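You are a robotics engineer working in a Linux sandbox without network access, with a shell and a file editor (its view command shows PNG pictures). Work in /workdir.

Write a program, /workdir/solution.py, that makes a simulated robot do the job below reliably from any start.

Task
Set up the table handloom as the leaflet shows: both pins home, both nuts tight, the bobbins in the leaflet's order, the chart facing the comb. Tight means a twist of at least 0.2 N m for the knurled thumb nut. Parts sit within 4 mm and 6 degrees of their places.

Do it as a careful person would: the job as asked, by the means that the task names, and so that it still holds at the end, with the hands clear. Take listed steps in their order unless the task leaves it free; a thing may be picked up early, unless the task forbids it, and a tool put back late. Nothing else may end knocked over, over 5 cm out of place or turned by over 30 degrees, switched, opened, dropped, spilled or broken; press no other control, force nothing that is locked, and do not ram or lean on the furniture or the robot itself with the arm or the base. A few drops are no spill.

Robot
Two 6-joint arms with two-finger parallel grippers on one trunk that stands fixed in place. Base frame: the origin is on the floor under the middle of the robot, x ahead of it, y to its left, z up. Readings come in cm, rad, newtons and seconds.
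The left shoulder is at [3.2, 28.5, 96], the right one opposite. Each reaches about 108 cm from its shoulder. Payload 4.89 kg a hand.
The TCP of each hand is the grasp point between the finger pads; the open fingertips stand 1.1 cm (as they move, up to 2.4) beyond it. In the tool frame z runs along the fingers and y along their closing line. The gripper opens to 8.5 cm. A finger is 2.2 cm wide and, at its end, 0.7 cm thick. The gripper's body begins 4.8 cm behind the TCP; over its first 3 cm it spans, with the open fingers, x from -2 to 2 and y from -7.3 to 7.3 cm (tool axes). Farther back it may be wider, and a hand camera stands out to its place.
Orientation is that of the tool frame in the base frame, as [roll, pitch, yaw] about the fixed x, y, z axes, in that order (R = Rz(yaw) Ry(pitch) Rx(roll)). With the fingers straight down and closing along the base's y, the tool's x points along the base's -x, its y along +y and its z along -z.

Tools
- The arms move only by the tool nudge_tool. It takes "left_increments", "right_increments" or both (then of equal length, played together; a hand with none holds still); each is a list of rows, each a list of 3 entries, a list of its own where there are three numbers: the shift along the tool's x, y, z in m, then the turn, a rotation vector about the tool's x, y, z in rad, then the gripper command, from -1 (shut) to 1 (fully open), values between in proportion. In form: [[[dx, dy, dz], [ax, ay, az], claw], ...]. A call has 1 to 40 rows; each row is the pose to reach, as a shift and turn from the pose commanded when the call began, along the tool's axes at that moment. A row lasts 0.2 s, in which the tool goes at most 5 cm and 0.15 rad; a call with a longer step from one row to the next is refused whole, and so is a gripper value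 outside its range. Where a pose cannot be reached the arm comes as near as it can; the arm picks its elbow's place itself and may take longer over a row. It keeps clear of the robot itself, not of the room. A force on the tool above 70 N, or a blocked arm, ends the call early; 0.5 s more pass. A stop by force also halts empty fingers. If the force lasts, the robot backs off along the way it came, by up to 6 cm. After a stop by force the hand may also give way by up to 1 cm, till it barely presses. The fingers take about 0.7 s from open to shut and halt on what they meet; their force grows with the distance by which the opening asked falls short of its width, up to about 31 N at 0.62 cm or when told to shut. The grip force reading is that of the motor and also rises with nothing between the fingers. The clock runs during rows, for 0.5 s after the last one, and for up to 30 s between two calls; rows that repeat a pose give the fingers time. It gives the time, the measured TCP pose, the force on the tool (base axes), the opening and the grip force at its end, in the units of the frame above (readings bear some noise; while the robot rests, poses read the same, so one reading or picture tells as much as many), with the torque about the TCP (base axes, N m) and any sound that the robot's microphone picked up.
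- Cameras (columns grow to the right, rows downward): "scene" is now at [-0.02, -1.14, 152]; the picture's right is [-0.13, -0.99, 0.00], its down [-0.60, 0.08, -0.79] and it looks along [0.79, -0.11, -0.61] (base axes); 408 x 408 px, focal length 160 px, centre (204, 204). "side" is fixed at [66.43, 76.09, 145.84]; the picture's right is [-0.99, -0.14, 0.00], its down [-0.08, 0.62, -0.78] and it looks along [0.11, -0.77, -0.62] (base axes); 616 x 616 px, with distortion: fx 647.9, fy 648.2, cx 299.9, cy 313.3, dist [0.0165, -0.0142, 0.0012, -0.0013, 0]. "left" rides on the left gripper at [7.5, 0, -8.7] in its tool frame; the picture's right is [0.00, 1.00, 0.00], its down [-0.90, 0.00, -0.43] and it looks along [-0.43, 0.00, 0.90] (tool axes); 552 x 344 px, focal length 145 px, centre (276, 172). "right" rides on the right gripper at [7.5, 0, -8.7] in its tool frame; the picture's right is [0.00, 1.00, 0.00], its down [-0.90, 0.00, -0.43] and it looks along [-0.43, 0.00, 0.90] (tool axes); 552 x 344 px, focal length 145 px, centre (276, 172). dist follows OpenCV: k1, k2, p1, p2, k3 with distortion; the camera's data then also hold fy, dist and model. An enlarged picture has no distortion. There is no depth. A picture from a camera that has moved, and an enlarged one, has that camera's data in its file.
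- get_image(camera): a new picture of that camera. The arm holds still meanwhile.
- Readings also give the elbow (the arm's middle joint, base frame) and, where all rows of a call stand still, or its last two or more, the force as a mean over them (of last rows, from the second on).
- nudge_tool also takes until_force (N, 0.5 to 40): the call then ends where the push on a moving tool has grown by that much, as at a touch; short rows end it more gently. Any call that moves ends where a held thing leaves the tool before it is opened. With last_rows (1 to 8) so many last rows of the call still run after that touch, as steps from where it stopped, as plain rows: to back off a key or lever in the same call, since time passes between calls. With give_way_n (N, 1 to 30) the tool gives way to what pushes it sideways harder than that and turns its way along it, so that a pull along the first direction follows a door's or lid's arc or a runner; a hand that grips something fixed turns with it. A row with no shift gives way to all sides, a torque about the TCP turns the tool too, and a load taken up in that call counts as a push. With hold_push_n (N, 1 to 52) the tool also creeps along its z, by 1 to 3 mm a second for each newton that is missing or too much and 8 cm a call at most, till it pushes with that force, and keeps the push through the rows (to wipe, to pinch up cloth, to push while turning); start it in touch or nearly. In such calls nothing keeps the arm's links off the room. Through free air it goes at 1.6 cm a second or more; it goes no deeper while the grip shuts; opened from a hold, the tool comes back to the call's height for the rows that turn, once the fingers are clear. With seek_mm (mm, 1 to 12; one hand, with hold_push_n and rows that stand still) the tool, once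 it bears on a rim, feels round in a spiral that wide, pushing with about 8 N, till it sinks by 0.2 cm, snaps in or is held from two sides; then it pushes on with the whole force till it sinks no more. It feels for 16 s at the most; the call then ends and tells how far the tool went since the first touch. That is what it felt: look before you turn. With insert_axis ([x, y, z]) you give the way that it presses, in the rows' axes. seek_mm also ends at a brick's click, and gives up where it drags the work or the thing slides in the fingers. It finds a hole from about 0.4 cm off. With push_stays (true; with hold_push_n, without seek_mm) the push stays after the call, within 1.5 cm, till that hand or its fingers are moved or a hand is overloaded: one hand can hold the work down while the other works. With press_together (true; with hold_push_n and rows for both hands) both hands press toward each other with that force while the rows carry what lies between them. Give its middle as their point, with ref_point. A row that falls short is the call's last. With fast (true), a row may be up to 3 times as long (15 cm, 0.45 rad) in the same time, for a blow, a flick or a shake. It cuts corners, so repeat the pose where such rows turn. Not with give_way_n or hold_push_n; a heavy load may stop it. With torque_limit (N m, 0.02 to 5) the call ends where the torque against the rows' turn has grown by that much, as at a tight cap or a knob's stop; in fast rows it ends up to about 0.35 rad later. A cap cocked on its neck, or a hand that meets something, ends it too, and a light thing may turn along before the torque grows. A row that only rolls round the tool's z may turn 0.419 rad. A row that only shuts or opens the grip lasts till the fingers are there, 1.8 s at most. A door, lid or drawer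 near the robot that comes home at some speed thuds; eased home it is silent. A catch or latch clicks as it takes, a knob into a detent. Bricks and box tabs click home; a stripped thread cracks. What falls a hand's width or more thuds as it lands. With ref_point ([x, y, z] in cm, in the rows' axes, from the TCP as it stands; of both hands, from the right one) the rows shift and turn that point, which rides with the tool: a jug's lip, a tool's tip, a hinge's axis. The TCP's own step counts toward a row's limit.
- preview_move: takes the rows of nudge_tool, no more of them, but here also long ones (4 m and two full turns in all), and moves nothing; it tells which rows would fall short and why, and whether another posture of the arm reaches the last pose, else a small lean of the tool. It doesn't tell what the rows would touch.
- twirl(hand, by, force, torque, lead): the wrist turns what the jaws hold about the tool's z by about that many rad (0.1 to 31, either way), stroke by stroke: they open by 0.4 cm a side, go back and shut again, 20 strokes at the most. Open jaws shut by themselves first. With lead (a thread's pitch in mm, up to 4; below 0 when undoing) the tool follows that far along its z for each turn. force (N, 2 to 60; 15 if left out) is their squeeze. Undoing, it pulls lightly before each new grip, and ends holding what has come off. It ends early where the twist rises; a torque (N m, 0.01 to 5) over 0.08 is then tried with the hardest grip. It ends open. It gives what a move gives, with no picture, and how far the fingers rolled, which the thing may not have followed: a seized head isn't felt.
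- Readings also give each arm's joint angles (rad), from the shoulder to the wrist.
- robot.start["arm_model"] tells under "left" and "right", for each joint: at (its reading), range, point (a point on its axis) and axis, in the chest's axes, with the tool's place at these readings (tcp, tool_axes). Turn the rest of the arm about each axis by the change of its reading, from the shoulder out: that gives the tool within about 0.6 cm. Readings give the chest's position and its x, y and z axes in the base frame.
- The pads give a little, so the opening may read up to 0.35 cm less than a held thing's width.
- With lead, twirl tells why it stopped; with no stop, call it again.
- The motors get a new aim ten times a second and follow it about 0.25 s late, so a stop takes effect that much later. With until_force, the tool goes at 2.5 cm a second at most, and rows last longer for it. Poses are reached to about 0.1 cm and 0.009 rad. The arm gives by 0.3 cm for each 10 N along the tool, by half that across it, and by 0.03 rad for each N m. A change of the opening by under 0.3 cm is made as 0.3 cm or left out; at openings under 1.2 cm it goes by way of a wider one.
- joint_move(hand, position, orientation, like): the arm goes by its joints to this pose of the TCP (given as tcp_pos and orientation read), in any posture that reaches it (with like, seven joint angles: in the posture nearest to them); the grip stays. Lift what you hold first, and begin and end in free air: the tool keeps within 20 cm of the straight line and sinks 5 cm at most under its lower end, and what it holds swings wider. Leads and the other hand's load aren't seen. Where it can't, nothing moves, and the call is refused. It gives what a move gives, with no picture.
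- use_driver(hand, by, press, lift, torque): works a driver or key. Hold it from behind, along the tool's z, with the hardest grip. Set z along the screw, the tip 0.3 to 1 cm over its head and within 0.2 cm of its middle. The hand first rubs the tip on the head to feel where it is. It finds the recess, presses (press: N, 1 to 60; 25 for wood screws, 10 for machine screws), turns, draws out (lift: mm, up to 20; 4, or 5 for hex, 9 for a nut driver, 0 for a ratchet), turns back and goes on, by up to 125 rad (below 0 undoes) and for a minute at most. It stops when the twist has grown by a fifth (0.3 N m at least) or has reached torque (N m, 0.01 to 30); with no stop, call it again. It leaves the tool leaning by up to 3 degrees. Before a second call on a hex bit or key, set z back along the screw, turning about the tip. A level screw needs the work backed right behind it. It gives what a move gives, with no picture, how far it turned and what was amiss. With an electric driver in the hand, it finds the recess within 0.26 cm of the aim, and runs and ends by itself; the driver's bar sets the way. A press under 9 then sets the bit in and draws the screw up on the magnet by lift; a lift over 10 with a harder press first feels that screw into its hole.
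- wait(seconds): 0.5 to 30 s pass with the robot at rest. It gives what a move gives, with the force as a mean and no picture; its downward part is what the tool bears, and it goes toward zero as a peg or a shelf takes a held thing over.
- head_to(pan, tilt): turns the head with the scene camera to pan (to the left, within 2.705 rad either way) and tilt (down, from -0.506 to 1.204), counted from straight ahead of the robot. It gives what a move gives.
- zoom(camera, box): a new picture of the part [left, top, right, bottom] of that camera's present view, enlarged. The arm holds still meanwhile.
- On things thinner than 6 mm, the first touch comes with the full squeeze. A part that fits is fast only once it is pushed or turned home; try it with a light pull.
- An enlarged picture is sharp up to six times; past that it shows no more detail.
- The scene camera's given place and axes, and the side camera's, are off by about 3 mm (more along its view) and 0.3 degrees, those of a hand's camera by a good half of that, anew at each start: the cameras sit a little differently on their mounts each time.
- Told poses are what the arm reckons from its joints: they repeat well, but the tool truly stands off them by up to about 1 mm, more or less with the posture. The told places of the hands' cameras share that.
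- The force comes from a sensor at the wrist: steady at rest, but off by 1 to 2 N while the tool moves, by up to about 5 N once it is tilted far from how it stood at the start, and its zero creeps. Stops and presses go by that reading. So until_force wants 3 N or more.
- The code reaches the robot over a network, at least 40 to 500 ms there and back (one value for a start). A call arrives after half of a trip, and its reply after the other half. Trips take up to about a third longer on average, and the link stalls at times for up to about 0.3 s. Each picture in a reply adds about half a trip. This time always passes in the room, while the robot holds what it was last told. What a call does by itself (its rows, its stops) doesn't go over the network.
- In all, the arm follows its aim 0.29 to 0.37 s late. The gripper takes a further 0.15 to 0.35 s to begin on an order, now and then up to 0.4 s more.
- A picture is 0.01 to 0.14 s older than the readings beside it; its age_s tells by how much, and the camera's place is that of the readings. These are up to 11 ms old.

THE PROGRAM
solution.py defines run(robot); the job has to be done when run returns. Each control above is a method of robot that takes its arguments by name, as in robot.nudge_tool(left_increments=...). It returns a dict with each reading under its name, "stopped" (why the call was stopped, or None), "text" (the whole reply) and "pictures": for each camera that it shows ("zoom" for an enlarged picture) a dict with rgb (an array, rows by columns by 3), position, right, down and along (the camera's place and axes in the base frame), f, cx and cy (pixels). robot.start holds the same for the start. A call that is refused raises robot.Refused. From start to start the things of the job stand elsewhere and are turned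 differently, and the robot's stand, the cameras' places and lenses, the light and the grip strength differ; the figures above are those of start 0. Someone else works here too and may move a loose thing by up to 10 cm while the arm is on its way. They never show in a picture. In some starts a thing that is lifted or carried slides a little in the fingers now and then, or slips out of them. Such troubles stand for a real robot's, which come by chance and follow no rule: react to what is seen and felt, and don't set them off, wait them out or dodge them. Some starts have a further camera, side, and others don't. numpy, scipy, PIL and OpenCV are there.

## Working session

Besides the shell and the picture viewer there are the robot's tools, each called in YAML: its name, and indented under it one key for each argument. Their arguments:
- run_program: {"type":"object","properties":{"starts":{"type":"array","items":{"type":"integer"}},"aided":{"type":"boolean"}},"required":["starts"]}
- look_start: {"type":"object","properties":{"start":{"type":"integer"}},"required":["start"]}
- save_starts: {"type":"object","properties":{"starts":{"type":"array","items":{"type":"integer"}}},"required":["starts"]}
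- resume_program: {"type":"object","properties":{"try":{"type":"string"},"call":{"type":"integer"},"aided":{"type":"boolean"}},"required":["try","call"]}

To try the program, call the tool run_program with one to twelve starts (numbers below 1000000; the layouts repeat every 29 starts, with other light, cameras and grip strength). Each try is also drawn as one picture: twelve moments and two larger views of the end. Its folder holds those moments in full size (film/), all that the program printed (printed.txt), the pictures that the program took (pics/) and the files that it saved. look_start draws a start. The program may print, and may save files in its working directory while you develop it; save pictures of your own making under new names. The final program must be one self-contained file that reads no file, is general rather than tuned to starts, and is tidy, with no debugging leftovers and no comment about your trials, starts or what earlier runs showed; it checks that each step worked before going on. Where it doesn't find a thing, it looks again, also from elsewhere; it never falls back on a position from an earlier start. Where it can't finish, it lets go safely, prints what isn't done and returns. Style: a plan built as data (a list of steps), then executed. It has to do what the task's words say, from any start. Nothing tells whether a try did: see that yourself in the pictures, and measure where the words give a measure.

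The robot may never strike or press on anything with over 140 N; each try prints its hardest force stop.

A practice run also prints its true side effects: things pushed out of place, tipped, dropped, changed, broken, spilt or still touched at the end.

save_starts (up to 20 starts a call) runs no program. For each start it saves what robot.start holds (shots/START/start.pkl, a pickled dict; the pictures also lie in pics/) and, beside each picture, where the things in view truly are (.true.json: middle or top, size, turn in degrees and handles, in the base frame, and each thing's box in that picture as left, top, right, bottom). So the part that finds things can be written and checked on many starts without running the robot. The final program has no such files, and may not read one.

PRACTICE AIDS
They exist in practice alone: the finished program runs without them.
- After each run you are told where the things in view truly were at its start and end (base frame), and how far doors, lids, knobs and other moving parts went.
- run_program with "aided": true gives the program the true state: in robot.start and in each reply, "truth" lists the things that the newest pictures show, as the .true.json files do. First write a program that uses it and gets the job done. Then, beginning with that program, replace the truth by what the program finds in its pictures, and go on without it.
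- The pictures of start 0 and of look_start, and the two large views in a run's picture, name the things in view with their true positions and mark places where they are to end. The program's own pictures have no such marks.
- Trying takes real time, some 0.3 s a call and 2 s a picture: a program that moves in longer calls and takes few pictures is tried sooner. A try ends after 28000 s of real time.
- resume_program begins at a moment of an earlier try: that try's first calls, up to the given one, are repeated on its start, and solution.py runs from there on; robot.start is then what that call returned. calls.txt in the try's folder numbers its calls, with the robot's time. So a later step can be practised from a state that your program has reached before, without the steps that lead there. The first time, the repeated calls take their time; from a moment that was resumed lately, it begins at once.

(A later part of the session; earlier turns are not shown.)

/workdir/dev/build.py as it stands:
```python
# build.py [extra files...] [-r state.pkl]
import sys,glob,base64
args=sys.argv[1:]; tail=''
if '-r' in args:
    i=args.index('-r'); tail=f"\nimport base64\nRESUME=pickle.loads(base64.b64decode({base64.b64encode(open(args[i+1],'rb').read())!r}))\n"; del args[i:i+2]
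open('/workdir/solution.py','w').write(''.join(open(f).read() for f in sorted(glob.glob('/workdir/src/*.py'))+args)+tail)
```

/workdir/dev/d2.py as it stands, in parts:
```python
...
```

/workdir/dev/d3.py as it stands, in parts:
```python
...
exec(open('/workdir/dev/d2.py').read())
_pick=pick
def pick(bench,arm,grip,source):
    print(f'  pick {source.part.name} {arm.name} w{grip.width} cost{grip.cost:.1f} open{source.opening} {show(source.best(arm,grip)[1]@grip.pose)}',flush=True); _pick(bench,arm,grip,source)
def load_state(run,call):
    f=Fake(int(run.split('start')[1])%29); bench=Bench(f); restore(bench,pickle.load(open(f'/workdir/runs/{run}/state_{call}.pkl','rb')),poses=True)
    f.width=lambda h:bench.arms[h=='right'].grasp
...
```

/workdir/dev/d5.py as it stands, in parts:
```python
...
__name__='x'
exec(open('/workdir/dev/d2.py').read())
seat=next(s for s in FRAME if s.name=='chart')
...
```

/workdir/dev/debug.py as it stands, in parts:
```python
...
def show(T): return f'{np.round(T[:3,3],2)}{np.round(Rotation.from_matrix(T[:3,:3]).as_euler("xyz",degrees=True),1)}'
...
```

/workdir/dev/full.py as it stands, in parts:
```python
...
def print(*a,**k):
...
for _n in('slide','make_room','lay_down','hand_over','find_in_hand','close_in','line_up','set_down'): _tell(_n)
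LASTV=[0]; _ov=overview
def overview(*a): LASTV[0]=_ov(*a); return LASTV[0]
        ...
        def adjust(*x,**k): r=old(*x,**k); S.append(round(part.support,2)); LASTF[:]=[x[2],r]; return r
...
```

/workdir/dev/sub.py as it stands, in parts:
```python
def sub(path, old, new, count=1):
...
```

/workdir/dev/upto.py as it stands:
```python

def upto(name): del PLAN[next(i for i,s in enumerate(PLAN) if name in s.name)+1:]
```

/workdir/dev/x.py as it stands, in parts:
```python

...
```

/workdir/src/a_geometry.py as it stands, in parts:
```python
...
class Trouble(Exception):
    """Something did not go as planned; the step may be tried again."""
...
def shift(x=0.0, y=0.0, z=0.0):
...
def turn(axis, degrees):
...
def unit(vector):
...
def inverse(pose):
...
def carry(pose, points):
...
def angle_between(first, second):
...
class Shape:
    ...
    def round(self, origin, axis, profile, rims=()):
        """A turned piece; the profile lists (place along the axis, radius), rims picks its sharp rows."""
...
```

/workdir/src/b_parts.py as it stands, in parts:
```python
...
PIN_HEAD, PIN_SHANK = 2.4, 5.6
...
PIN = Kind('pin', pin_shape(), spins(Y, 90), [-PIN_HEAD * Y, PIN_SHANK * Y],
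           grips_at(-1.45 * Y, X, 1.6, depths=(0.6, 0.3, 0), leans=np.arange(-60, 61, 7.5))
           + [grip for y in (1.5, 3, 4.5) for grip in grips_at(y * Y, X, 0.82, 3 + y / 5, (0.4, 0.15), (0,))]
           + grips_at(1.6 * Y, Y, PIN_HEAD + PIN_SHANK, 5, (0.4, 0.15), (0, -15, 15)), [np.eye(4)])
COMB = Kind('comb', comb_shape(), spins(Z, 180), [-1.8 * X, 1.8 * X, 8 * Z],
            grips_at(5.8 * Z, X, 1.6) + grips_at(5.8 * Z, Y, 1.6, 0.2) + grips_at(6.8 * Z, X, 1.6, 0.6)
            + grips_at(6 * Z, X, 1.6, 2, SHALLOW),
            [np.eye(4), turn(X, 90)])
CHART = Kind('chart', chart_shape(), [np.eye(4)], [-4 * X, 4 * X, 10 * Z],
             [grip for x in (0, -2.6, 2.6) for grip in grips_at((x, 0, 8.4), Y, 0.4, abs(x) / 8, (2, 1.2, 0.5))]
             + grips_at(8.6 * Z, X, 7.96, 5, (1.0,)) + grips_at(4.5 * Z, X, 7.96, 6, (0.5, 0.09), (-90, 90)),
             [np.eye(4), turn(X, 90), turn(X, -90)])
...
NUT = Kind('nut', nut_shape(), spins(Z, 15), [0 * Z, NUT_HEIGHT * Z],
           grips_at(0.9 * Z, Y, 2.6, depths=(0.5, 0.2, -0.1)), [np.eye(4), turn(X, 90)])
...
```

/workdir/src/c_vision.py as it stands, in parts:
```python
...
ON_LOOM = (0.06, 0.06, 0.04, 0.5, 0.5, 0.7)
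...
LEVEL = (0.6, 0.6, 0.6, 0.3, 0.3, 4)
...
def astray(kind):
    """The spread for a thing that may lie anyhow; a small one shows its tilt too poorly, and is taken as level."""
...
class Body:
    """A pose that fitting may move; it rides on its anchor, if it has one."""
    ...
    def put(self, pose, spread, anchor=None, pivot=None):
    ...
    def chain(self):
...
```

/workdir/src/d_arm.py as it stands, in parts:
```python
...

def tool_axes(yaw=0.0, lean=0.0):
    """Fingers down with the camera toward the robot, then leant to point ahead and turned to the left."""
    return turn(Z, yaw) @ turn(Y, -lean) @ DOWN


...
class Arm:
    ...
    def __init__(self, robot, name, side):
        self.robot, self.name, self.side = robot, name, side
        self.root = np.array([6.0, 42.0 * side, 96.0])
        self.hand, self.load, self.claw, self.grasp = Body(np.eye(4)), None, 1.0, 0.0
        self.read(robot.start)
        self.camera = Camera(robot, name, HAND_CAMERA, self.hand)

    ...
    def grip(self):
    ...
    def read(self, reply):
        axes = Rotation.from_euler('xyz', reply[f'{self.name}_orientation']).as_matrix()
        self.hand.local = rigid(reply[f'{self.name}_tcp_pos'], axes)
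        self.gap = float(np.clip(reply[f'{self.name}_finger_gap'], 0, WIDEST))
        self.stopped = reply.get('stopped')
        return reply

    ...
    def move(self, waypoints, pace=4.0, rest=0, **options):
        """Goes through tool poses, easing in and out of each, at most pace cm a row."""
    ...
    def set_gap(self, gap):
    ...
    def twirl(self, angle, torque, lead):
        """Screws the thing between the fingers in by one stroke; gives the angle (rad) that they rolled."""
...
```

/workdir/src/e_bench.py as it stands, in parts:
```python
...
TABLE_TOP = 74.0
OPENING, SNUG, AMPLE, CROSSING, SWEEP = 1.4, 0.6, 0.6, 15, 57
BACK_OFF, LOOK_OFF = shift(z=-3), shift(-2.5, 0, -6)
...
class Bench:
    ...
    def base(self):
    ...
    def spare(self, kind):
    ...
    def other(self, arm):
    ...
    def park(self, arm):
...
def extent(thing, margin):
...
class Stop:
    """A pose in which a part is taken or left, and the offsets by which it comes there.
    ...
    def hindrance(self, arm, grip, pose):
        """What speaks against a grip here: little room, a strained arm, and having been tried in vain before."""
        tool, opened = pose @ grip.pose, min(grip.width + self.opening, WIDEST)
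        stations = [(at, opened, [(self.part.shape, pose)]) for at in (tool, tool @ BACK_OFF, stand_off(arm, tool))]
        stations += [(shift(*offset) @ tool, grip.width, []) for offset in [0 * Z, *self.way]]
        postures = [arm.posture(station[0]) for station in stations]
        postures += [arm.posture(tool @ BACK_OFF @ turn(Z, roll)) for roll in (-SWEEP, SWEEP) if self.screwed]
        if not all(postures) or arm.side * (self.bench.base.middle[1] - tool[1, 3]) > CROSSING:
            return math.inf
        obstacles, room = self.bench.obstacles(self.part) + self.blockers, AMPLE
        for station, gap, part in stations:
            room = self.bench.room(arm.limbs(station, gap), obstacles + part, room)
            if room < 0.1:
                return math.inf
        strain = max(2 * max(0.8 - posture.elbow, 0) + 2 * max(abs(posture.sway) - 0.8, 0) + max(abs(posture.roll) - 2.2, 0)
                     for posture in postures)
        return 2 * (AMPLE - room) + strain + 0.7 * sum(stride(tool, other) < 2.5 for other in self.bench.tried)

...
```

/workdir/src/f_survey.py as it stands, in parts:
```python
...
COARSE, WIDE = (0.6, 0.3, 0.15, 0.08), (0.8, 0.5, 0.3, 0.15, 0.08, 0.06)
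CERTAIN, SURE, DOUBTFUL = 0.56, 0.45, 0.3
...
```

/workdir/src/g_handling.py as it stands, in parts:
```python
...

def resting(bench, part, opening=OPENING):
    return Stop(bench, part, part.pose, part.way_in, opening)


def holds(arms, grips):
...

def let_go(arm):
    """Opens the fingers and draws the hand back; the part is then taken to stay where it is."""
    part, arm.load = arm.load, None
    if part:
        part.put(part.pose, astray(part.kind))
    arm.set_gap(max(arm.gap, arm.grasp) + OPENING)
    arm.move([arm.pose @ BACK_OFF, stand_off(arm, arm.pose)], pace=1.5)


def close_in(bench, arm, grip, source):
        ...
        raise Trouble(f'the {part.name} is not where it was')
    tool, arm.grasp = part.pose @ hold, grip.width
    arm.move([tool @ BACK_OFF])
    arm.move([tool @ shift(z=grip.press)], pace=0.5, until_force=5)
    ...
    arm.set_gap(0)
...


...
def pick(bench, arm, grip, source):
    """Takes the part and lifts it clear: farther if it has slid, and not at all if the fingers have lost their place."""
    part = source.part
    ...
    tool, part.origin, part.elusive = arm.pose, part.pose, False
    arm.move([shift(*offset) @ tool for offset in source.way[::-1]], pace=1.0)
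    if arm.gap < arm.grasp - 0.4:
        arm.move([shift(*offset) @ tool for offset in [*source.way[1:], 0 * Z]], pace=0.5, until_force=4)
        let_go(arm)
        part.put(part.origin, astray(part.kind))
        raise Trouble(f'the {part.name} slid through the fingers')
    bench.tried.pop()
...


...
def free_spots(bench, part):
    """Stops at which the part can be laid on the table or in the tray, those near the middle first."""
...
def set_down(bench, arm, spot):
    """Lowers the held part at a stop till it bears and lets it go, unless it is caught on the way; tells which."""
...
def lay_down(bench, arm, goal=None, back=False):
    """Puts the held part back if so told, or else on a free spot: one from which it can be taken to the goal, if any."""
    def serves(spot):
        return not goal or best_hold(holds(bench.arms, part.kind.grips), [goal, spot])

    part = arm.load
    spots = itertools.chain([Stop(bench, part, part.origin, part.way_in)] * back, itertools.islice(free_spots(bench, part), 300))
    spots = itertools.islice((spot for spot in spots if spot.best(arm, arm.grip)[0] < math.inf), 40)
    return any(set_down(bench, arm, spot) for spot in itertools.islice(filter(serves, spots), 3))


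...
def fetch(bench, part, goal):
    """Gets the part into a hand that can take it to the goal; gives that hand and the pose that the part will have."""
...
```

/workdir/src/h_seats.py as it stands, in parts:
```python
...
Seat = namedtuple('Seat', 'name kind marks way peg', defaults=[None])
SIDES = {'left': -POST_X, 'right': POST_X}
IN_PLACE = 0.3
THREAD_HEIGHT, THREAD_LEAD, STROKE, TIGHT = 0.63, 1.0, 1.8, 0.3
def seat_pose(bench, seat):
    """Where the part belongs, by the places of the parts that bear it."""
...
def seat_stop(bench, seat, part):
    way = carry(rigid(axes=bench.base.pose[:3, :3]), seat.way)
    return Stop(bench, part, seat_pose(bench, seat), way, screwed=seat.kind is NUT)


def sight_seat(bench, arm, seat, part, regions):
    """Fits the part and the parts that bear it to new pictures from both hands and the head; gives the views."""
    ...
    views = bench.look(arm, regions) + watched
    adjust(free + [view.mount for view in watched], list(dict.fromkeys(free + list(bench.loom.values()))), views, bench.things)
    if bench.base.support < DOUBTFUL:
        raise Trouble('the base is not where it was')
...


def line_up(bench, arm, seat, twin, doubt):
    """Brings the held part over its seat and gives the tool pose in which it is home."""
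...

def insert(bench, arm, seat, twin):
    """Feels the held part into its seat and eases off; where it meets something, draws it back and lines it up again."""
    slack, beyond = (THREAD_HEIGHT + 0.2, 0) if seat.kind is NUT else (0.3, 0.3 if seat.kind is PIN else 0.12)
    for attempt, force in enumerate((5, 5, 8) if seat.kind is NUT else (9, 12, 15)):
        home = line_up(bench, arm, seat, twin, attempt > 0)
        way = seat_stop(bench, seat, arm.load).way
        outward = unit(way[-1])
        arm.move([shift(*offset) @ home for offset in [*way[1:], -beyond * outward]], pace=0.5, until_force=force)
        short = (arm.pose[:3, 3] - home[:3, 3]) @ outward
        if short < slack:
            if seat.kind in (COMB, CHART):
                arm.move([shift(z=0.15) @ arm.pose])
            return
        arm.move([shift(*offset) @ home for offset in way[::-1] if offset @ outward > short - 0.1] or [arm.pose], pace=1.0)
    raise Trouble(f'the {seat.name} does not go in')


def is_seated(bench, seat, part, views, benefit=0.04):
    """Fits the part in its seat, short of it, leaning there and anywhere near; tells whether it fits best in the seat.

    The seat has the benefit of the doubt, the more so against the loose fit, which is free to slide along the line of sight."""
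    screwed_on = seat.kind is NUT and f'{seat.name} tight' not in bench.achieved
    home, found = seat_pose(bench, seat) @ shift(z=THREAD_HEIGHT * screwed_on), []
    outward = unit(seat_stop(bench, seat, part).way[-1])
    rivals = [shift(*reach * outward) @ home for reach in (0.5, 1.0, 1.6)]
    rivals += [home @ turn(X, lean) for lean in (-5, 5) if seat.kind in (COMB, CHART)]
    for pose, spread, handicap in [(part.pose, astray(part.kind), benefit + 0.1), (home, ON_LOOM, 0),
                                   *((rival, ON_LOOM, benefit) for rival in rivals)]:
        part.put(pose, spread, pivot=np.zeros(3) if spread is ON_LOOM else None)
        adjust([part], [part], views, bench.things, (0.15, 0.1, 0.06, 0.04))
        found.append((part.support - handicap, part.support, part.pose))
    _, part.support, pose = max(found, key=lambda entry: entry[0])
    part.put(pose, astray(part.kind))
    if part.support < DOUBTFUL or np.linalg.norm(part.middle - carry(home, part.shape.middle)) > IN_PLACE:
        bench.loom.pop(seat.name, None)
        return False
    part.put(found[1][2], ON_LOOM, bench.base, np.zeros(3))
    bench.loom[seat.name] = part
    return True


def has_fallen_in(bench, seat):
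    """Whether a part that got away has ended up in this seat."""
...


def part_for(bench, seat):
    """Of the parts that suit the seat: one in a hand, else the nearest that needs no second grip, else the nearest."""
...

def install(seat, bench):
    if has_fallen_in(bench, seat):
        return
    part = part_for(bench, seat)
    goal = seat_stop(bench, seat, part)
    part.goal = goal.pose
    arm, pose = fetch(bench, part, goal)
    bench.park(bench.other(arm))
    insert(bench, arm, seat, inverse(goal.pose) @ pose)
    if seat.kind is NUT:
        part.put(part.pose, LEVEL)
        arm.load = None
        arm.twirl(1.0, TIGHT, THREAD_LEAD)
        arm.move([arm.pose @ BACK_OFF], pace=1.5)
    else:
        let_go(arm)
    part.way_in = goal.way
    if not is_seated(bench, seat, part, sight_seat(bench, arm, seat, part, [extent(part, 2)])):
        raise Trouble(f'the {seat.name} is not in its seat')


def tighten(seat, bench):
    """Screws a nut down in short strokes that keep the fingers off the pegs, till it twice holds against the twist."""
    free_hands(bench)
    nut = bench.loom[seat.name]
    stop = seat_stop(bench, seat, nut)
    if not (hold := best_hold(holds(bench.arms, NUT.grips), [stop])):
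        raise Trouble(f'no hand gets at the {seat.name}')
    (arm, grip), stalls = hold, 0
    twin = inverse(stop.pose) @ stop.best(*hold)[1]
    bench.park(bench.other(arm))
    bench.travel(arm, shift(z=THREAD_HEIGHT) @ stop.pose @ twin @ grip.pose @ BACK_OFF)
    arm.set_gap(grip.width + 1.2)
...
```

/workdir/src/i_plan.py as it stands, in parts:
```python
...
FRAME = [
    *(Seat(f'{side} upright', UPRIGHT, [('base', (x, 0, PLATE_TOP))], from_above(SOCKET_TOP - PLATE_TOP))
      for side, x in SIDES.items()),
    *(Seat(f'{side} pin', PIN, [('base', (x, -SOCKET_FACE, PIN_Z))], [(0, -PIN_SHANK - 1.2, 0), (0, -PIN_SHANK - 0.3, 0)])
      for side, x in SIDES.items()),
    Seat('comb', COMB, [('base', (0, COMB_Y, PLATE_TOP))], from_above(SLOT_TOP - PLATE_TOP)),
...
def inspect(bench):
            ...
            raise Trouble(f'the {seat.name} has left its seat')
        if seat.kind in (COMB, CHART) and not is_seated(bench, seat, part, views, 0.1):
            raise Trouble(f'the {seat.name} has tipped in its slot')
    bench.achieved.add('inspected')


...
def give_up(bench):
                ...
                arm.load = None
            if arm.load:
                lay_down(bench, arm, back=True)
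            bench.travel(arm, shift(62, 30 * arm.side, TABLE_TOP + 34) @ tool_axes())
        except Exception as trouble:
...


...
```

```bash
cd /workdir; cp -r src bak/src_0745; cat > /tmp/e1.py <<'E'
import sys; sys.path.insert(0,'/workdir/dev')
from sub import sub
# arm: force reading
sub('src/d_arm.py',"""        self.stopped = reply.get('stopped')
""","""        self.lift, self.stopped = reply[f'{self.name}_contact_force'][2], reply.get('stopped')
""")
sub('src/d_arm.py',"self.hand, self.load, self.claw, self.grasp = Body(np.eye(4)), None, 1.0, 0.0","self.hand, self.load, self.claw, self.grasp, self.tare = Body(np.eye(4)), None, 1.0, 0.0, 0.0")
# reach margin
sub('src/e_bench.py',"""        strain = max(2 * max(0.8 - posture.elbow, 0) + 2 * max(abs(posture.sway) - 0.8, 0) + max(abs(posture.roll) - 2.2, 0)
                     for posture in postures)
        return 2 * (AMPLE - room) + strain + 0.7 *""","""        return 2 * (AMPLE - room) + max(map(strain, postures)) + 0.7 *""")
sub('src/d_arm.py',"""def tool_axes(""","""def strain(posture):
    \"\"\"A cost that grows as the arm nears its full stretch or the ends of its wrist's range.\"\"\"
    excess = (0.8 - posture.elbow, 0.55 - posture.elbow, abs(posture.sway) - 0.8, abs(posture.roll) - 2.2)
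    return np.maximum(excess, 0) @ (2, 8, 2, 1)


def tool_axes(""")
g='src/g_handling.py'
sub(g,"def let_go(arm):","def let_go(arm, opening=OPENING):")
sub(g,"arm.set_gap(max(arm.gap, arm.grasp) + OPENING)","arm.set_gap(max(arm.gap, arm.grasp) + opening)")
sub(g,"    tool, arm.grasp = part.pose @ hold, grip.width\n","    tool, arm.grasp, arm.tare = part.pose @ hold, grip.width, arm.lift\n")
sub(g,'''and not at all if the fingers have lost their place."""''','''and not at all if it is stuck or the grip fails."""''')
sub(g,"""source.way[::-1]], pace=1.0)
    if arm.gap < arm.grasp - 0.4:
""","""source.way[::-1]], pace=1.0, rest=2)
    stuck = arm.tare - arm.lift > HEAVIEST
    if stuck or arm.gap < arm.grasp - 0.4:
""")
sub(g,"""pace=0.5, until_force=4)
        let_go(arm)
        part.put(part.origin, astray(part.kind))
        raise Trouble(f'the {part.name} slid through the fingers')""","""pace=0.5, until_force=10 if stuck else 4)
        let_go(arm)
        part.put(part.origin, astray(part.kind))
        raise Trouble(f'the {part.name} ' + ('is stuck' if stuck else 'slid through the fingers'))""")
sub(g,"def resting(","HEAVIEST = 3.0\n\n\ndef resting(")
sub(g,'''    """Puts the held part back if so told, or else on a free spot: one from which it can be taken to the goal, if any."""''',
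'''    """Puts the held part on a free spot or back (that first, if so told), where it can be taken on to the goal, if any."""''')
sub(g,"""    spots = itertools.chain([Stop(bench, part, part.origin, part.way_in)] * back, itertools.islice(free_spots(bench, part), 300))
    spots = itertools.islice((spot for spot in spots if spot.best(arm, arm.grip)[0] < math.inf), 40)
    return any(set_down(bench, arm, spot) for spot in itertools.islice(filter(serves, spots), 3))
""","""    origin = filter(is_reached, [Stop(bench, part, part.origin, part.way_in)])
    others = itertools.islice(filter(is_reached, itertools.islice(free_spots(bench, part), 300)), 40)
    spots = filter(serves, itertools.chain(origin, others) if back else itertools.chain(others, origin))
    return any(set_down(bench, arm, spot) for spot in itertools.islice(spots, 3))
""")
sub(g,"""    def serves(spot):
""","""    def is_reached(spot):
        return spot.best(arm, arm.grip)[0] < math.inf

    def serves(spot):
""")
h='src/h_seats.py'
sub(h,"""    return Stop(bench, part, seat_pose(bench, seat), way, screwed=seat.kind is NUT)""",
"""    return Stop(bench, part, seat_pose(bench, seat), way, (2 if seat.kind is CHART else 1) * OPENING, seat.kind is NUT)""")
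sub(h,"""    adjust(free + [view.mount for view in watched], list(dict.fromkeys(free + list(bench.loom.values()))), views, bench.things)
    if bench.base""","""    seen = list(dict.fromkeys(free + list(bench.loom.values())))
    adjust(free + [view.mount for view in watched], seen, views, bench.things)
    if bench.base.support < SURE:
        adjust([bench.base], list(bench.loom.values()), views, bench.things, WIDE)
        adjust(free + [view.mount for view in watched], seen, views, bench.things)
    if bench.base""")
s=open('/workdir/'+h).read()
a=s.index('def insert('); b=s.index('def has_fallen_in')
s=s[:a]+'''def insert(bench, arm, seat, twin):
    """Feels the held part down into its seat and eases off; where it meets something, lifts it and lines it up again."""
    slack, beyond = (THREAD_HEIGHT + 0.2, 0) if seat.kind is NUT else (IN_PLACE, 0.12)
    for attempt, force in enumerate((5, 5, 8) if seat.kind is NUT else (9, 12, 15)):
        home = line_up(bench, arm, seat, twin, attempt > 0)
        way = seat_stop(bench, seat, arm.load).way
        outward = unit(way[-1])
        arm.move([shift(*offset) @ home for offset in [*way[1:], -beyond * outward]], pace=0.5, until_force=force)
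        short = (arm.pose[:3, 3] - home[:3, 3]) @ outward
        if short < slack:
            if seat.kind in (COMB, CHART):
                arm.move([shift(z=0.15) @ arm.pose])
            return
        arm.move([shift(*offset) @ home for offset in way[::-1] if offset @ outward > short - 0.1] or [arm.pose], pace=1.0)
    raise Trouble(f'the {seat.name} does not go in')


def push_home(bench, arm, seat, twin):
    """Pushes the held pin in by stages and looks after each, for the light base slides where the pin meets something.

    Near home the fingers take the pin afresh, so that it does not bind in its holes."""
    def shortfall():
        return -(inverse(seat_pose(bench, seat)) @ pin.pose)[1, 3]

    def push_to(aim):
        arm.move([shift(*(shortfall() - aim) * bench.base.pose[:3, 1]) @ arm.pose], pace=0.5, until_force=15)

    pin = arm.load
    arm.move([shift(*-(PIN_SHANK + 0.3) * bench.base.pose[:3, 1]) @ line_up(bench, arm, seat, twin, False)], pace=0.5)
    for aim in (PIN_SHANK - 1.5, 0.8, -0.3, -0.3, -0.3):
        if aim < 0:
            arm.set_gap(arm.grasp + SNUG)
            arm.set_gap(0)
        push_to(aim)
        sight_seat(bench, arm, seat, pin, [extent(pin, 2)])
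        if shortfall() < 0.12:
            return
        if shortfall() > max(aim + 1, 2.5):
            push_to(PIN_SHANK + 1.2)
            raise Trouble(f'the {seat.name} does not go in')


def is_seated(bench, seat, part, views, benefit=0.04):
    """Fits the part in its seat, short of it, leaning there and anywhere near; tells whether it fits best in the seat.

    The seat has the benefit of the doubt, the more so against the loose fit, which may slide along the line of sight."""
    def fit(pose, handicap, spread=ON_LOOM):
        part.put(pose, spread, pivot=np.zeros(3) if spread is ON_LOOM else None)
        adjust([part], [part], views, bench.things, (0.15, 0.1, 0.06, 0.04))
        return Fit(part.support - handicap, part.support, part.pose)

    screwed_on = seat.kind is NUT and f'{seat.name} tight' not in bench.achieved
    home, outward = seat_pose(bench, seat) @ shift(z=THREAD_HEIGHT * screwed_on), unit(seat_stop(bench, seat, part).way[-1])
    loose = fit(part.pose, benefit + 0.1, astray(part.kind))
    is_near = np.linalg.norm(part.middle - carry(home, part.shape.middle)) < IN_PLACE and seat.kind is not PIN
    right, wrong = [fit(home, 0)], [fit(shift(*reach * outward) @ home, benefit) for reach in (0.5, 1.0, 1.6)]
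    if seat.kind in (COMB, CHART):
        (right if seat.kind is CHART else wrong).extend(fit(home @ turn(X, lean), benefit) for lean in (-5, 5))
    (right if is_near else wrong).append(loose._replace(pose=right[0].pose) if is_near else loose)
    best = max(right + wrong, key=lambda each: each.merit)
    part.support = best.support
    if best.support > DOUBTFUL and any(each is best for each in right):
        part.put(best.pose, ON_LOOM, bench.base, np.zeros(3))
        bench.loom[seat.name] = part
    else:
        part.put(best.pose, astray(part.kind))
        bench.loom.pop(seat.name, None)
    return seat.name in bench.loom


'''+s[b:]
a=s.index('def install('); b=s.index('def tighten')
s=s[:a]+'''def install(seat, bench):
    """Takes a part to its seat and leaves it there; the chart, should it tip in its slot, is pinched upright again."""
    def check():
        if not is_seated(bench, seat, part, sight_seat(bench, arm, seat, part, [extent(part, 2)])):
            raise Trouble(f'the {seat.name} is not in its seat')

    if has_fallen_in(bench, seat):
        return
    part = part_for(bench, seat)
    goal = seat_stop(bench, seat, part)
    part.goal = goal.pose
    arm, pose = fetch(bench, part, goal)
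    bench.park(bench.other(arm))
    (push_home if seat.kind is PIN else insert)(bench, arm, seat, inverse(goal.pose) @ pose)
    tool, part.way_in = arm.pose, goal.way
    if seat.kind is NUT:
        part.put(part.pose, LEVEL)
        arm.load = None
        arm.twirl(1.0, TIGHT, THREAD_LEAD)
        arm.move([arm.pose @ BACK_OFF], pace=1.5)
    else:
        let_go(arm, goal.opening)
    check()
    for _ in range(4):
        if seat.kind is CHART and angle_between(part.pose[:3, 2], Z) > 3:
            arm.move([tool @ BACK_OFF, tool], pace=0.5, until_force=5)
            arm.set_gap(0)
            let_go(arm, goal.opening)
            check()


'''+s[b:]
s=s.replace("SIDES = {","Fit = namedtuple('Fit', 'merit support pose')\nSIDES = {")
open('/workdir/'+h,'w').write(s)
i='src/i_plan.py'
sub(i,"""        if seat.kind in (COMB, CHART) and not is_seated(bench, seat, part, views, 0.1):
            raise Trouble(f'the {seat.name} has tipped in its slot')""","""        if seat.kind is COMB and not is_seated(bench, seat, part, views, 0.1):
            raise Trouble(f'the {seat.name} has tipped in its slot')""")
sub(i,"""            if arm.load:
                lay_down(bench, arm, back=True)
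""","""            if arm.load and not lay_down(bench, arm, back=True):
                arm.move([shift(z=TABLE_TOP - arm.pose[2, 3]) @ arm.pose], pace=0.5, until_force=4)
                let_go(arm)
""")
sub('dev/full.py',"LASTV=[0]","""_pick=pick
def pick(bench,arm,grip,source):
    try: _pick(bench,arm,grip,source)
    finally: print(f'  weight {source.part.name} {arm.tare-arm.lift:.1f}')
LASTV=[0]""")
E
python3 /tmp/e1.py && python3 dev/d5.py | cut -c1-150
```

```text
0 [80. -7.] left [86.19 -6.8  84.55][180.  30.  90.] cost 1.53 [ 0.58  1.86 -0.5  -1.25]
  draw_base_near [-0.17 -2.49  0.  ][0. 0. 0.] False;1 [84. -2.] left [89.36 -1.4  84.55][180.  30.  94.] cost 1.48 [ 0.57  1.86 -0.5  -1.25]
  draw_base_near [-0.97 -1.52  0.  ][0. 0. 3.] False;2 [84. -1.] left [89.48 -0.6  84.55][-180.   30.   92.] cost 1.55 [ 0.55  1.83 -0.51 -1.3 ]
3 [75. -4.] left [80.59 -4.68 84.59][-180.  -15. -102.] cost 0.86 [ 0.7   1.75 -0.26  1.7 ]
  draw_base_near [ 1.5 -2.   0. ][ 0.  0. -3.] False;4 [84.  1.] left [89.49  1.21 84.55][180.  30.  87.] cost 2.13 [ 0.51  1.73 -0.52 -1.43]
5 [80. -8.] left [85.59 -8.49 84.55][180.  30.  86.] cost 2.27 [ 0.49  1.79 -0.51 -1.31]
6 [72. -6.] left [77.67 -6.9  84.61][-180.    0.  -95.] cost 0.85 [0.63 1.67 0.   1.93]
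7 [73.  4.] left [78.99  3.8  84.61][180.   0.  92.] cost 0.53 [ 0.91  1.8   0.   -1.22]
8 [79.  8.] left [84.67  8.3  84.61][180.   0. -85.] cost 0.75 [0.71 1.71 0.   1.91]
  draw_base_near [-1.13 -1.41  0.  ][0. 0. 3.] False;9 [82. -7.] left [87.41 -6.31 84.55][180.  30.  98.] cost 1.31 [ 0.62  1.97 -0.48 -1.1 ]
10 [ 78. -11.] left [ 83.69 -10.99  84.55][180.  30.  88.] cost 1.56 [ 0.58  1.88 -0.5  -1.23]
11 [76. -1.] left [81.74 -2.09 84.59][-180.  -15.  -99.] cost 0.8 [ 0.73  1.77 -0.26  1.72]
12 [80. -7.] left [85.99 -6.4  84.55][180.  30.  90.] cost 1.47 [ 0.61  1.88 -0.5  -1.26]
13 [72. -7.] left [77.59 -5.91 84.59][-180.   15.  100.] cost 0.56 [ 0.96  1.99 -0.22 -1.01]
14 [77.  3.] left [82.49  2.9  84.61][180.   0. -90.] cost 0.76 [0.69 1.7  0.   1.89]
  draw_base_near [-0.45 -1.02  0.  ][0. 0. 0.] False;15 [82. -3.] left [87.69 -3.19 84.55][180.  30.  87.] cost 1.91 [ 0.53  1.78 -0.51 -1.37]
  draw_base_near [-1.65 -5.13  0.  ][0. 0. 9.] False;16 [82. -7.] left [87.35 -6.2  84.55][180.  30.  95.] cost 1.43 [ 0.59  1.92 -0.49 -1.16]
17 [ 77. -11.] left [ 82.79 -10.8   84.55][180.  30.  90.] cost 1.33 [ 0.68  1.95 -0.49 -1.19]
18 [79. -2.] left [84.59 -1.11 84.59][180. -15. -80.] cost 0.86 [ 0.72  1.86 -0.23  2.05]
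  draw_base_near [-0.  -1.5  0. ][0. 0. 3.] False;19 [84. -2.] left [89.47 -1.1  84.55][180.  30.  93.] cost 1.53 [ 0.55  1.84 -0.5  -1.27]
20 [76. -2.] left [81.19 -2.   84.61][180.   0. -90.] cost 0.95 [0.6  1.65 0.   1.95]
  draw_base_near [ 1.23 -6.46  0.  ][ 0.  0. 12.] False;21 [ 82. -13.] left [ 87.77 -12.21  84.55][-180.   30.  100.] cost 3.37 [ 0.36  1.89 -0.45 -0.
22 [79. -2.] left [84.95 -0.8  84.59][180. -15. -84.] cost 0.93 [ 0.68  1.82 -0.24  1.97]
  draw_base_near [ 1.74 -5.1   0.  ][ 0.  0. 12.] False;23 [ 84. -15.] left [ 89.72 -14.34  85.55][180.  45. 105.] cost 2.88 [ 0.5   2.24 -0.64 -0.83]
24 [74.  2.] left [80.09  2.   84.61][-180.    0.  -92.] cost 0.53 [0.8  1.75 0.   1.87]
25 [80. -2.] left [86.19 -1.8  84.55][180.  30.  90.] cost 1.23 [ 0.73  1.9  -0.51 -1.32]
26 [73.  7.] left [78.49  6.4  84.61][180.   0.  88.] cost 0.55 [ 0.99  1.84  0.   -1.32]
27 [80.  4.] left [85.29  3.71 84.59][-180.  -15.  -93.] cost 0.84 [ 0.72  1.78 -0.26  1.75]
28 [74. -2.] left [79.39 -2.3  84.61][-180.    0.  -92.] cost 0.72 [0.7  1.71 0.   1.92]
```

```bash
cd /workdir; ls runs/022_start311 | grep -v "^fit\|^state" ; ls runs/022_start313 | grep -v "^fit\|^state"; cat runs/022_start313/printed.txt | head; grep -h -A3 "stand the base" runs/022_start313/log.txt | cut -c1-200 | head -20; ls v | head -50
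```

```text
calls.txt
film
film.png
log.txt
pics
printed.txt
solution.py
stock_157.jpg
stock_175.jpg
stock_191.jpg
stock_207.jpg
stock_223.jpg
stock_239.jpg
stock_6.jpg
calls.txt
film
film.png
log.txt
pics
printed.txt
solution.py
stock_238.jpg
stock_6.jpg
[call 231-238 t424] put the upper beam in place: the beam slipped out of the fingers
! lost beam 0.71/2.0 at [ 79.33 -44.92  79.81]
the loom is set up
end call 590 t1500.8 cpu115
== stand the base within reach call 25 t5.7 cpu25
 > slide t5.7 base
 > close_in t35.9 right
  fit3 base 0.61/2.9 d[0.   0.03 0.04][-0.  -0.1 -0.1]
a.png
b.png
```

```bash
cd /workdir; cat > dev/d6.py <<'E'
__name__='x'
import sys; A=sys.argv[1:]; sys.argv=sys.argv[:1]
exec(open('/workdir/dev/d3.py').read())
bench=load_state('022_start311',146); seat=next(s for s in FRAME if s.name=='chart'); part=bench.spare(CHART)[0]
goal=seat_stop(bench,seat,part); src=resting(bench,part)
out=[]
for arm,g in holds(bench.arms,CHART.grips):
    a=goal.best(arm,g)
    if a[0]<9: out.append((a[0],src.best(arm,g)[0],g.cost,arm.name,show(a[1]@g.pose),np.array(arm.posture(shift(*goal.way[0])@a[1]@g.pose)[:3])))
for o in sorted(out,key=lambda o:o[0])[:40]:
    if o[3]=='left' or o[1]<99: print(*[round(x,2) if isinstance(x,float) else x for x in o])
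print([ (round(o[0],1),round(o[1],1),o[4],o[5]) for o in out if o[3]=='left' and o[0]>2])
E
python3 dev/d6.py | cut -c1-1500
```

```text
[(np.float64(4.1), np.float64(1.1), '[ 88.12 -11.91  85.17][-179.8   29.9   99.5]', array([ 0.29,  1.83, -0.46])), (np.float64(3.9), np.float64(1.1), '[ 88.07 -11.57  85.78][-179.8   29.9   99.5]', array([ 0.31,  1.83, -0.46])), (np.float64(3.2), np.float64(1.9), '[ 88.59 -14.79  84.41][-179.7   44.9   99.6]', array([ 0.47,  2.17, -0.68])), (np.float64(2.9), np.float64(1.8), '[ 88.5  -14.23  84.97][-179.7   44.9   99.6]', array([ 0.5 ,  2.17, -0.68])), (np.float64(2.7), np.float64(1.8), '[ 88.42 -13.74  85.47][-179.7   44.9   99.6]', array([ 0.53,  2.17, -0.68])), (np.float64(4.8), inf, '[ 88.11 -12.52  84.52][-179.9  -29.8    9.4]', array([0.32, 2.02, 0.32])), (np.float64(2.8), inf, '[ 88.06 -12.53  84.48][-179.9  -44.8    9.3]', array([0.61, 2.47, 0.49])), (np.float64(3.4), inf, '[ 88.02 -12.54  84.44][-179.9  -59.8    9.3]', array([0.67, 2.84, 0.64])), (np.float64(3.8), np.float64(1.0), '[ 88.11 -12.52  84.52][ 179.9   29.8 -170.6]', array([0.32, 2.02, 0.32]))]
```

```bash
cd /workdir; echo "upto('chart')" > dev/x.py; python3 dev/build.py dev/debug.py dev/full.py dev/upto.py dev/x.py -r runs/022_start305/state_95.pkl
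```

```text
(no output)
```

resume_program:
  try: "022_start305"
  call: 95

```text
start 305: the program ran to its end; ended at 249 s after 77 calls; force stops 0; side effects: none; picture: runs/026_start305/film.png
truly, at the start (base frame, cm): loom base middle [83.0, -3.6, 76.6], turned -93.0 degrees; locking pin middle [64.8, 34.1, 75.4], turned 2.0 degrees; loom upright middle [87.6, 23.9, 85.7], turned -88.0 degrees; locking pin middle [65.2, 20.6, 75.4], turned 2.0 degrees; loom upright middle [87.2, 36.9, 85.7], turned -88.0 degrees; warp beam middle [74.5, -29.0, 76.7], turned 0.0 degrees; warp beam middle [74.5, -34.0, 76.7], turned 0.0 degrees; head rail middle [78.8, -22.2, 77.4], turned 5.0 degrees; heddle rod middle [74.0, -50.2, 74.9], turned -170.0 degrees; red wool bobbin middle [71.3, 25.6, 76.4], turned -88.0 degrees; blue wool bobbin middle [71.5, 21.2, 76.4], turned -88.0 degrees; yellow wool bobbin middle [71.1, 34.4, 76.4], turned -88.0 degrees; cream wool bobbin middle [70.9, 38.8, 76.4], turned -88.0 degrees; green wool bobbin middle [71.6, 16.8, 76.4], turned -88.0 degrees; black wool bobbin middle [71.2, 30.0, 76.4], turned -88.0 degrees; carpet chart middle [78.8, 34.1, 79.6], turned -88.0 degrees
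truly, at the end (base frame, cm): loom base middle [82.3, -3.4, 76.6], turned -93.0 degrees; locking pin middle [80.8, -13.8, 77.3], turned -93.0 degrees; loom upright middle [82.8, 7.1, 86.9], turned -93.0 degrees; locking pin middle [81.9, 7.1, 77.3], turned -93.0 degrees; loom upright middle [81.7, -13.9, 86.9], turned -93.0 degrees; warp beam middle [74.5, -29.0, 76.7], turned 0.0 degrees; warp beam middle [74.5, -34.0, 76.7], turned 0.0 degrees; head rail middle [78.8, -22.2, 77.4], turned 5.0 degrees; heddle rod middle [74.0, -50.2, 74.9], turned -170.0 degrees; red wool bobbin middle [71.3, 25.6, 76.4], turned -88.0 degrees; blue wool bobbin middle [71.5, 21.2, 76.4], turned -88.0 degrees; yellow wool bobbin middle [71.1, 34.4, 76.4], turned -88.0 degrees; cream wool bobbin middle [70.9, 38.8, 76.4], turned -88.0 degrees; green wool bobbin middle [71.6, 16.8, 76.4], turned -88.0 degrees; black wool bobbin middle [71.2, 30.0, 76.4], turned -88.0 degrees; carpet chart middle [88.0, -3.7, 80.8], turned -93.0 degrees
the loom is set up
end call 77 t248.7 cpu10
```

```bash
cd /workdir; dev/L 026_start305 "==" 60 210
```

```text
== put the right pin in place call 3 t146.8 cpu1
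 > close_in t146.8 left
  fit1 pin 0.75/1.7 d[ 0.11 -0.01  0.02][ 0.1 -0.2 -0.3]
  t157.4 left -> [64.97 30.06 77.6 ][-180.    22.5  -88.2] err[-0.01  0.03  0.01] F[1.0, -0.8, -1.6] gap2.99 
  weight pin 0.8
 > line_up t161.3 left right pin
  fit2 base 0.47/5.7 d[-0.    0.14 -0.04][ 0.  -0.1  0. ]; pin 0.66/4.0 d[ 0.08  0.02 -0.11][ 0.1  1.1 -0.1]
 > find_in_hand t167.2 left
  find_in_hand pin None support 0.66 moved [ 0.01 -0.    0.  ] 0.1deg [0.66 0.69 0.67]
  t170.7 left -> [ 72.44 -13.33  79.71][-179.7   23.7  176.9] err[0.05 0.   0.02] F[-0.9, -0.2, -1.0] gap1.59 
  fit3 base 0.51/6.3 d[-0.   -0.06 -0.05][-0.  0. -0.]; pin 0.68/3.7 d[ 0.04 -0.03  0.02][ 0.   0.4 -0. ]
  t173.7 left -> [ 75.71 -13.51  79.72][-179.7   23.7  176.9] err[ 0.05 -0.02 -0.03] F[-1.7, -0.4, -1.0] gap1.59 
  fit4 base 0.58/6.0 d[-0.08  0.01  0.03][ 0.  -0.   0.2]; pin 0.53/3.4 d[-0.03  0.02  0.04][ 0.  0. -0.]
  t179.2 left -> [ 76.79 -13.57  79.8 ][-179.7   23.7  176.9] err[-0.1   0.01  0.05] F[-4.2, 0.8, 1.7] gap1.59 
  fit5 base 0.61/6.0 d[-0.01  0.01  0.01][0.  0.  0.1]; pin 0.51/3.4 d[-0.17 -0.02 -0.29][-0. -0. -0.]
  fit6 base 0.58/6.7 d[ 0.08 -0.06  0.04][-0.1  0.1 -0.1]; pin 0.72/5.4 d[ 0.08  0.   -0.01][ 2.7 -0.9  0.4]
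  is_seated pin True support 0.64 moved [-0.05 -0.05  0.09] 2.7deg [0.69 0.64 0.4  0.27 0.15]
== put the comb in place call 34 t184.1 cpu3
 > close_in t184.1 left
  fit7 comb 0.76/2.5 d[-0.03  0.07  0.01][-0.1 -0.1  0.4]
  t194.6 left -> [78.81 20.54 81.72][-180.    15.  -178.3] err[-0.    0.03  0.04] F[-0.1, -0.1, -0.2] gap2.96 
 > find_in_hand t198.4 left
  find_in_hand comb None support 0.67 moved [ 0.07 -0.01 -0.04] 1.4deg [0.67 0.67 0.67 0.43 0.36 0.42]
  pic8
  weight comb 1.0
 > line_up t198.4 left comb
  fit9 base 0.56/7.0 d[ 0.17 -0.04 -0.02][ 0.  -0.1  0. ]; comb 0.71/5.8 d[-0.06 -0.    0.02][-0.1 -0.2  1.7]
 > find_in_hand t202.6 left
  find_in_hand comb None support 0.71 moved [ 0.  0. -0.] 0.1deg [0.71 0.71 0.71 0.38 0.34 0.39]
  t206.9 left -> [76.3  -3.13 82.89][-179.8   14.   176.5] err[0.02 0.01 0.06] F[-0.6, -0.4, 1.1] gap1.59 
  fit10 base 0.56/7.2 d[-0.05 -0.01 -0.09][ 0.   0.1 -0. ]; comb 0.66/7.0 d[-0.07  0.   -0.16][ 0.1 -0.  -0.3]
  is_seated comb True support 0.65 moved [-0.01 -0.    0.03] 180.0deg [0.66 0.65 0.36 0.35 0.28 0.42 0.5 ]
== put the chart in place call 55 t211.5 cpu5
 > close_in t211.5 left
  fit11 chart 0.72/1.2 d[-0.01  0.11  0.01][-0.1  0.3 -0.1]
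  t223.4 left -> [78.78 34.34 83.34][-179.9   30.    92. ] err[ 0.02 -0.02 -0.01] F[-0.6, 1.0, 1.4] gap1.77 
 > find_in_hand t227.4 left
  find_in_hand chart None support 0.75 moved [ 0.05 -0.11 -0.1 ] 0.1deg [0.75 0.75 0.75 0.54 0.52 0.55 0.49]
  pic12
  weight chart 0.1
 > line_up t227.4 left chart
  fit13 base 0.61/6.4 d[-0.02  0.08  0.06][-0.  -0.1  0. ]; chart 0.79/5.3 d[-0.05  0.09  0.11][ 0.2  0.2 -0.3]
 > find_in_hand t239.3 left
  find_in_hand chart None support 0.79 moved [-0.  0.  0.] 0.0deg [0.79 0.79 0.8  0.59 0.51 0.51 0.44]
  t243.8 left -> [87.93 -3.48 84.35][179.9  30.6  87.3] err[0.04 0.02 0.16] F[-1.1, 0.0, 6.2] gap0.41 
  fit14 base 0.58/7.0 d[ 0.02 -0.04 -0.05][ 0.   0.  -0.1]; chart 0.78/5.0 d[-0.01 -0.05 -0.05][-0.   0.   0.1]
  is_seated chart True support 0.78 moved [ 0.   -0.   -0.01] 0.0deg [0.78 0.78 0.6  0.56 0.5  0.5  0.49]
the loom is set up
end call 77 t248.7 cpu10
```

```bash
cd /workdir; cat > dev/x.py <<'E'
upto('chart')
_lg=let_go; N=[0]
def let_go(arm,opening=OPENING):
    N[0]+=1
    if N[0]<3:
        T=arm.pose.copy(); arm.set_gap(3.2); side=T[:3,1]*(1,1,0)
        arm.move([shift(*(2.1 if N[0]==1 else -2.1)*side)@T],pace=0.3); arm.move([T],pace=0.5)
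    _lg(arm,opening)
E
python3 dev/build.py dev/debug.py dev/full.py dev/upto.py dev/x.py -r runs/022_start308/state_131.pkl
```

```text
(no output)
```

resume_program:
  try: "022_start308"
  call: 131

```text
start 308: the program ran to its end; ended at 321 s after 44 calls; force stops 0; side effects: none; picture: runs/027_start308/film.png
truly, at the start (base frame, cm): loom base middle [79.0, -2.2, 76.6], turned -80.0 degrees; locking pin middle [63.3, 35.5, 75.4], turned -2.0 degrees; loom upright middle [85.3, 23.6, 85.7], turned -92.0 degrees; locking pin middle [62.7, 22.1, 75.4], turned -2.0 degrees; loom upright middle [85.8, 36.6, 85.7], turned -92.0 degrees; warp beam middle [74.5, -29.0, 76.7], turned 0.0 degrees; warp beam middle [74.5, -34.0, 76.7], turned 0.0 degrees; head rail middle [80.5, -22.1, 77.4], turned -5.0 degrees; heddle rod middle [74.5, -42.5, 76.1], turned 0.0 degrees; red wool bobbin middle [69.2, 26.6, 76.4], turned -92.0 degrees; blue wool bobbin middle [69.0, 22.2, 76.4], turned -92.0 degrees; yellow wool bobbin middle [69.6, 35.4, 76.4], turned -92.0 degrees; cream wool bobbin middle [69.8, 39.8, 76.4], turned -92.0 degrees; green wool bobbin middle [68.8, 17.8, 76.4], turned -92.0 degrees; black wool bobbin middle [69.4, 31.0, 76.4], turned -92.0 degrees; carpet chart middle [77.2, 34.4, 79.6], turned -92.0 degrees
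truly, at the end (base frame, cm): loom base middle [79.2, -2.1, 76.6], turned -80.0 degrees; locking pin middle [80.0, -12.7, 77.3], turned -81.0 degrees; loom upright middle [77.5, 8.2, 86.9], turned -80.0 degrees; locking pin middle [76.5, 8.0, 77.3], turned -80.0 degrees; loom upright middle [81.0, -12.5, 86.9], turned -81.0 degrees; warp beam middle [74.5, -29.0, 76.7], turned 0.0 degrees; warp beam middle [74.5, -34.0, 76.7], turned 0.0 degrees; head rail middle [80.5, -22.1, 77.4], turned -5.0 degrees; heddle rod middle [74.5, -42.5, 76.1], turned 0.0 degrees; red wool bobbin middle [69.2, 26.6, 76.4], turned -92.0 degrees; blue wool bobbin middle [69.0, 22.2, 76.4], turned -92.0 degrees; yellow wool bobbin middle [69.6, 35.4, 76.4], turned -92.0 degrees; cream wool bobbin middle [69.8, 39.8, 76.4], turned -92.0 degrees; green wool bobbin middle [68.8, 17.8, 76.4], turned -92.0 degrees; black wool bobbin middle [69.4, 31.0, 76.4], turned -92.0 degrees; carpet chart middle [85.1, -1.1, 80.8], turned -80.0 degrees
the loom is set up
end call 44 t319.5 cpu5
```

```bash
cd /workdir; dev/L 027_start308 "==" 60 210
```

```text
== put the chart in place call 3 t236.0 cpu1
 > close_in t236.0 left
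  fit1 chart 0.74/1.2 d[-0.11  0.02 -0.04][-0.  -0.  -0.1]
  t250.6 left -> [77.18 34.56 83.39][180.  -15.  -92.5] err[-0.01  0.02 -0.03] F[0.1, 0.8, 1.0] gap1.76 
 > find_in_hand t255.1 left
  find_in_hand chart None support 0.76 moved [ 0.04 -0.   -0.01] 0.9deg [0.76 0.75 0.7  0.49 0.47 0.5  0.46]
  pic2
  weight chart 0.3
 > line_up t255.1 left chart
  fit3 base 0.66/5.9 d[-0.12  0.06  0.03][-0.  -0.   0.1]; chart 0.84/5.8 d[-0.09  0.05  0.02][-0.4  0.  -0.3]
 > find_in_hand t262.6 left
  find_in_hand chart None support 0.84 moved [-0. -0. -0.] 0.0deg [0.84 0.85 0.84 0.51 0.44 0.47 0.46]
  t268.5 left -> [84.86 -1.06 84.37][179.5 -14.6 -80.6] err[0.01 0.06 0.18] F[0.1, 0.5, 4.0] gap0.4 
  fit4 base 0.62/7.2 d[ 0.03 -0.06 -0.01][ 0.  -0.  -0.1]; chart 0.52/6.4 d[ 0.18 -0.06 -0.62][0.8 1.4 1.6]
  is_seated chart True support 0.79 moved [-0.57 -0.03  0.58] 6.8deg [0.6  0.51 0.48 0.43 0.44 0.43 0.79]
  t289.1 left -> [84.87 -1.   84.55][179.6 -14.7 -80.5] err[-0.02  0.01 -0.08] F[-0.5, 0.8, 0.1] gap6.0 
  fit5 base 0.62/7.2 d[0.06 0.01 0.05][ 0. -0. -0.]; chart 0.48/6.6 d[0.15 0.08 0.05][-0.9  0.5 -0.6]
  is_seated chart True support 0.76 moved [ 0.65 -0.02  0.02] 9.6deg [0.53 0.64 0.59 0.48 0.49 0.76 0.46]
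  t311.7 left -> [84.87 -1.   84.55][179.6 -14.7 -80.5] err[ 0.04  0.03 -0.01] F[-0.5, 1.1, 0.1] gap6.0 
  fit6 base 0.65/7.3 d[-0.03 -0.01 -0.04][-0.   0.1 -0. ]; chart 0.65/6.9 d[-0.07 -0.01 -0.09][ 0.  -0.6  0.2]
  is_seated chart True support 0.65 moved [-0.21 -0.02 -0.01] 5.2deg [0.68 0.65 0.59 0.51 0.47 0.64 0.46]
the loom is set up
end call 44 t319.5 cpu5
```

```bash
cd /workdir; python3 dev/build.py dev/debug.py dev/full.py
```

```text
(no output)
```

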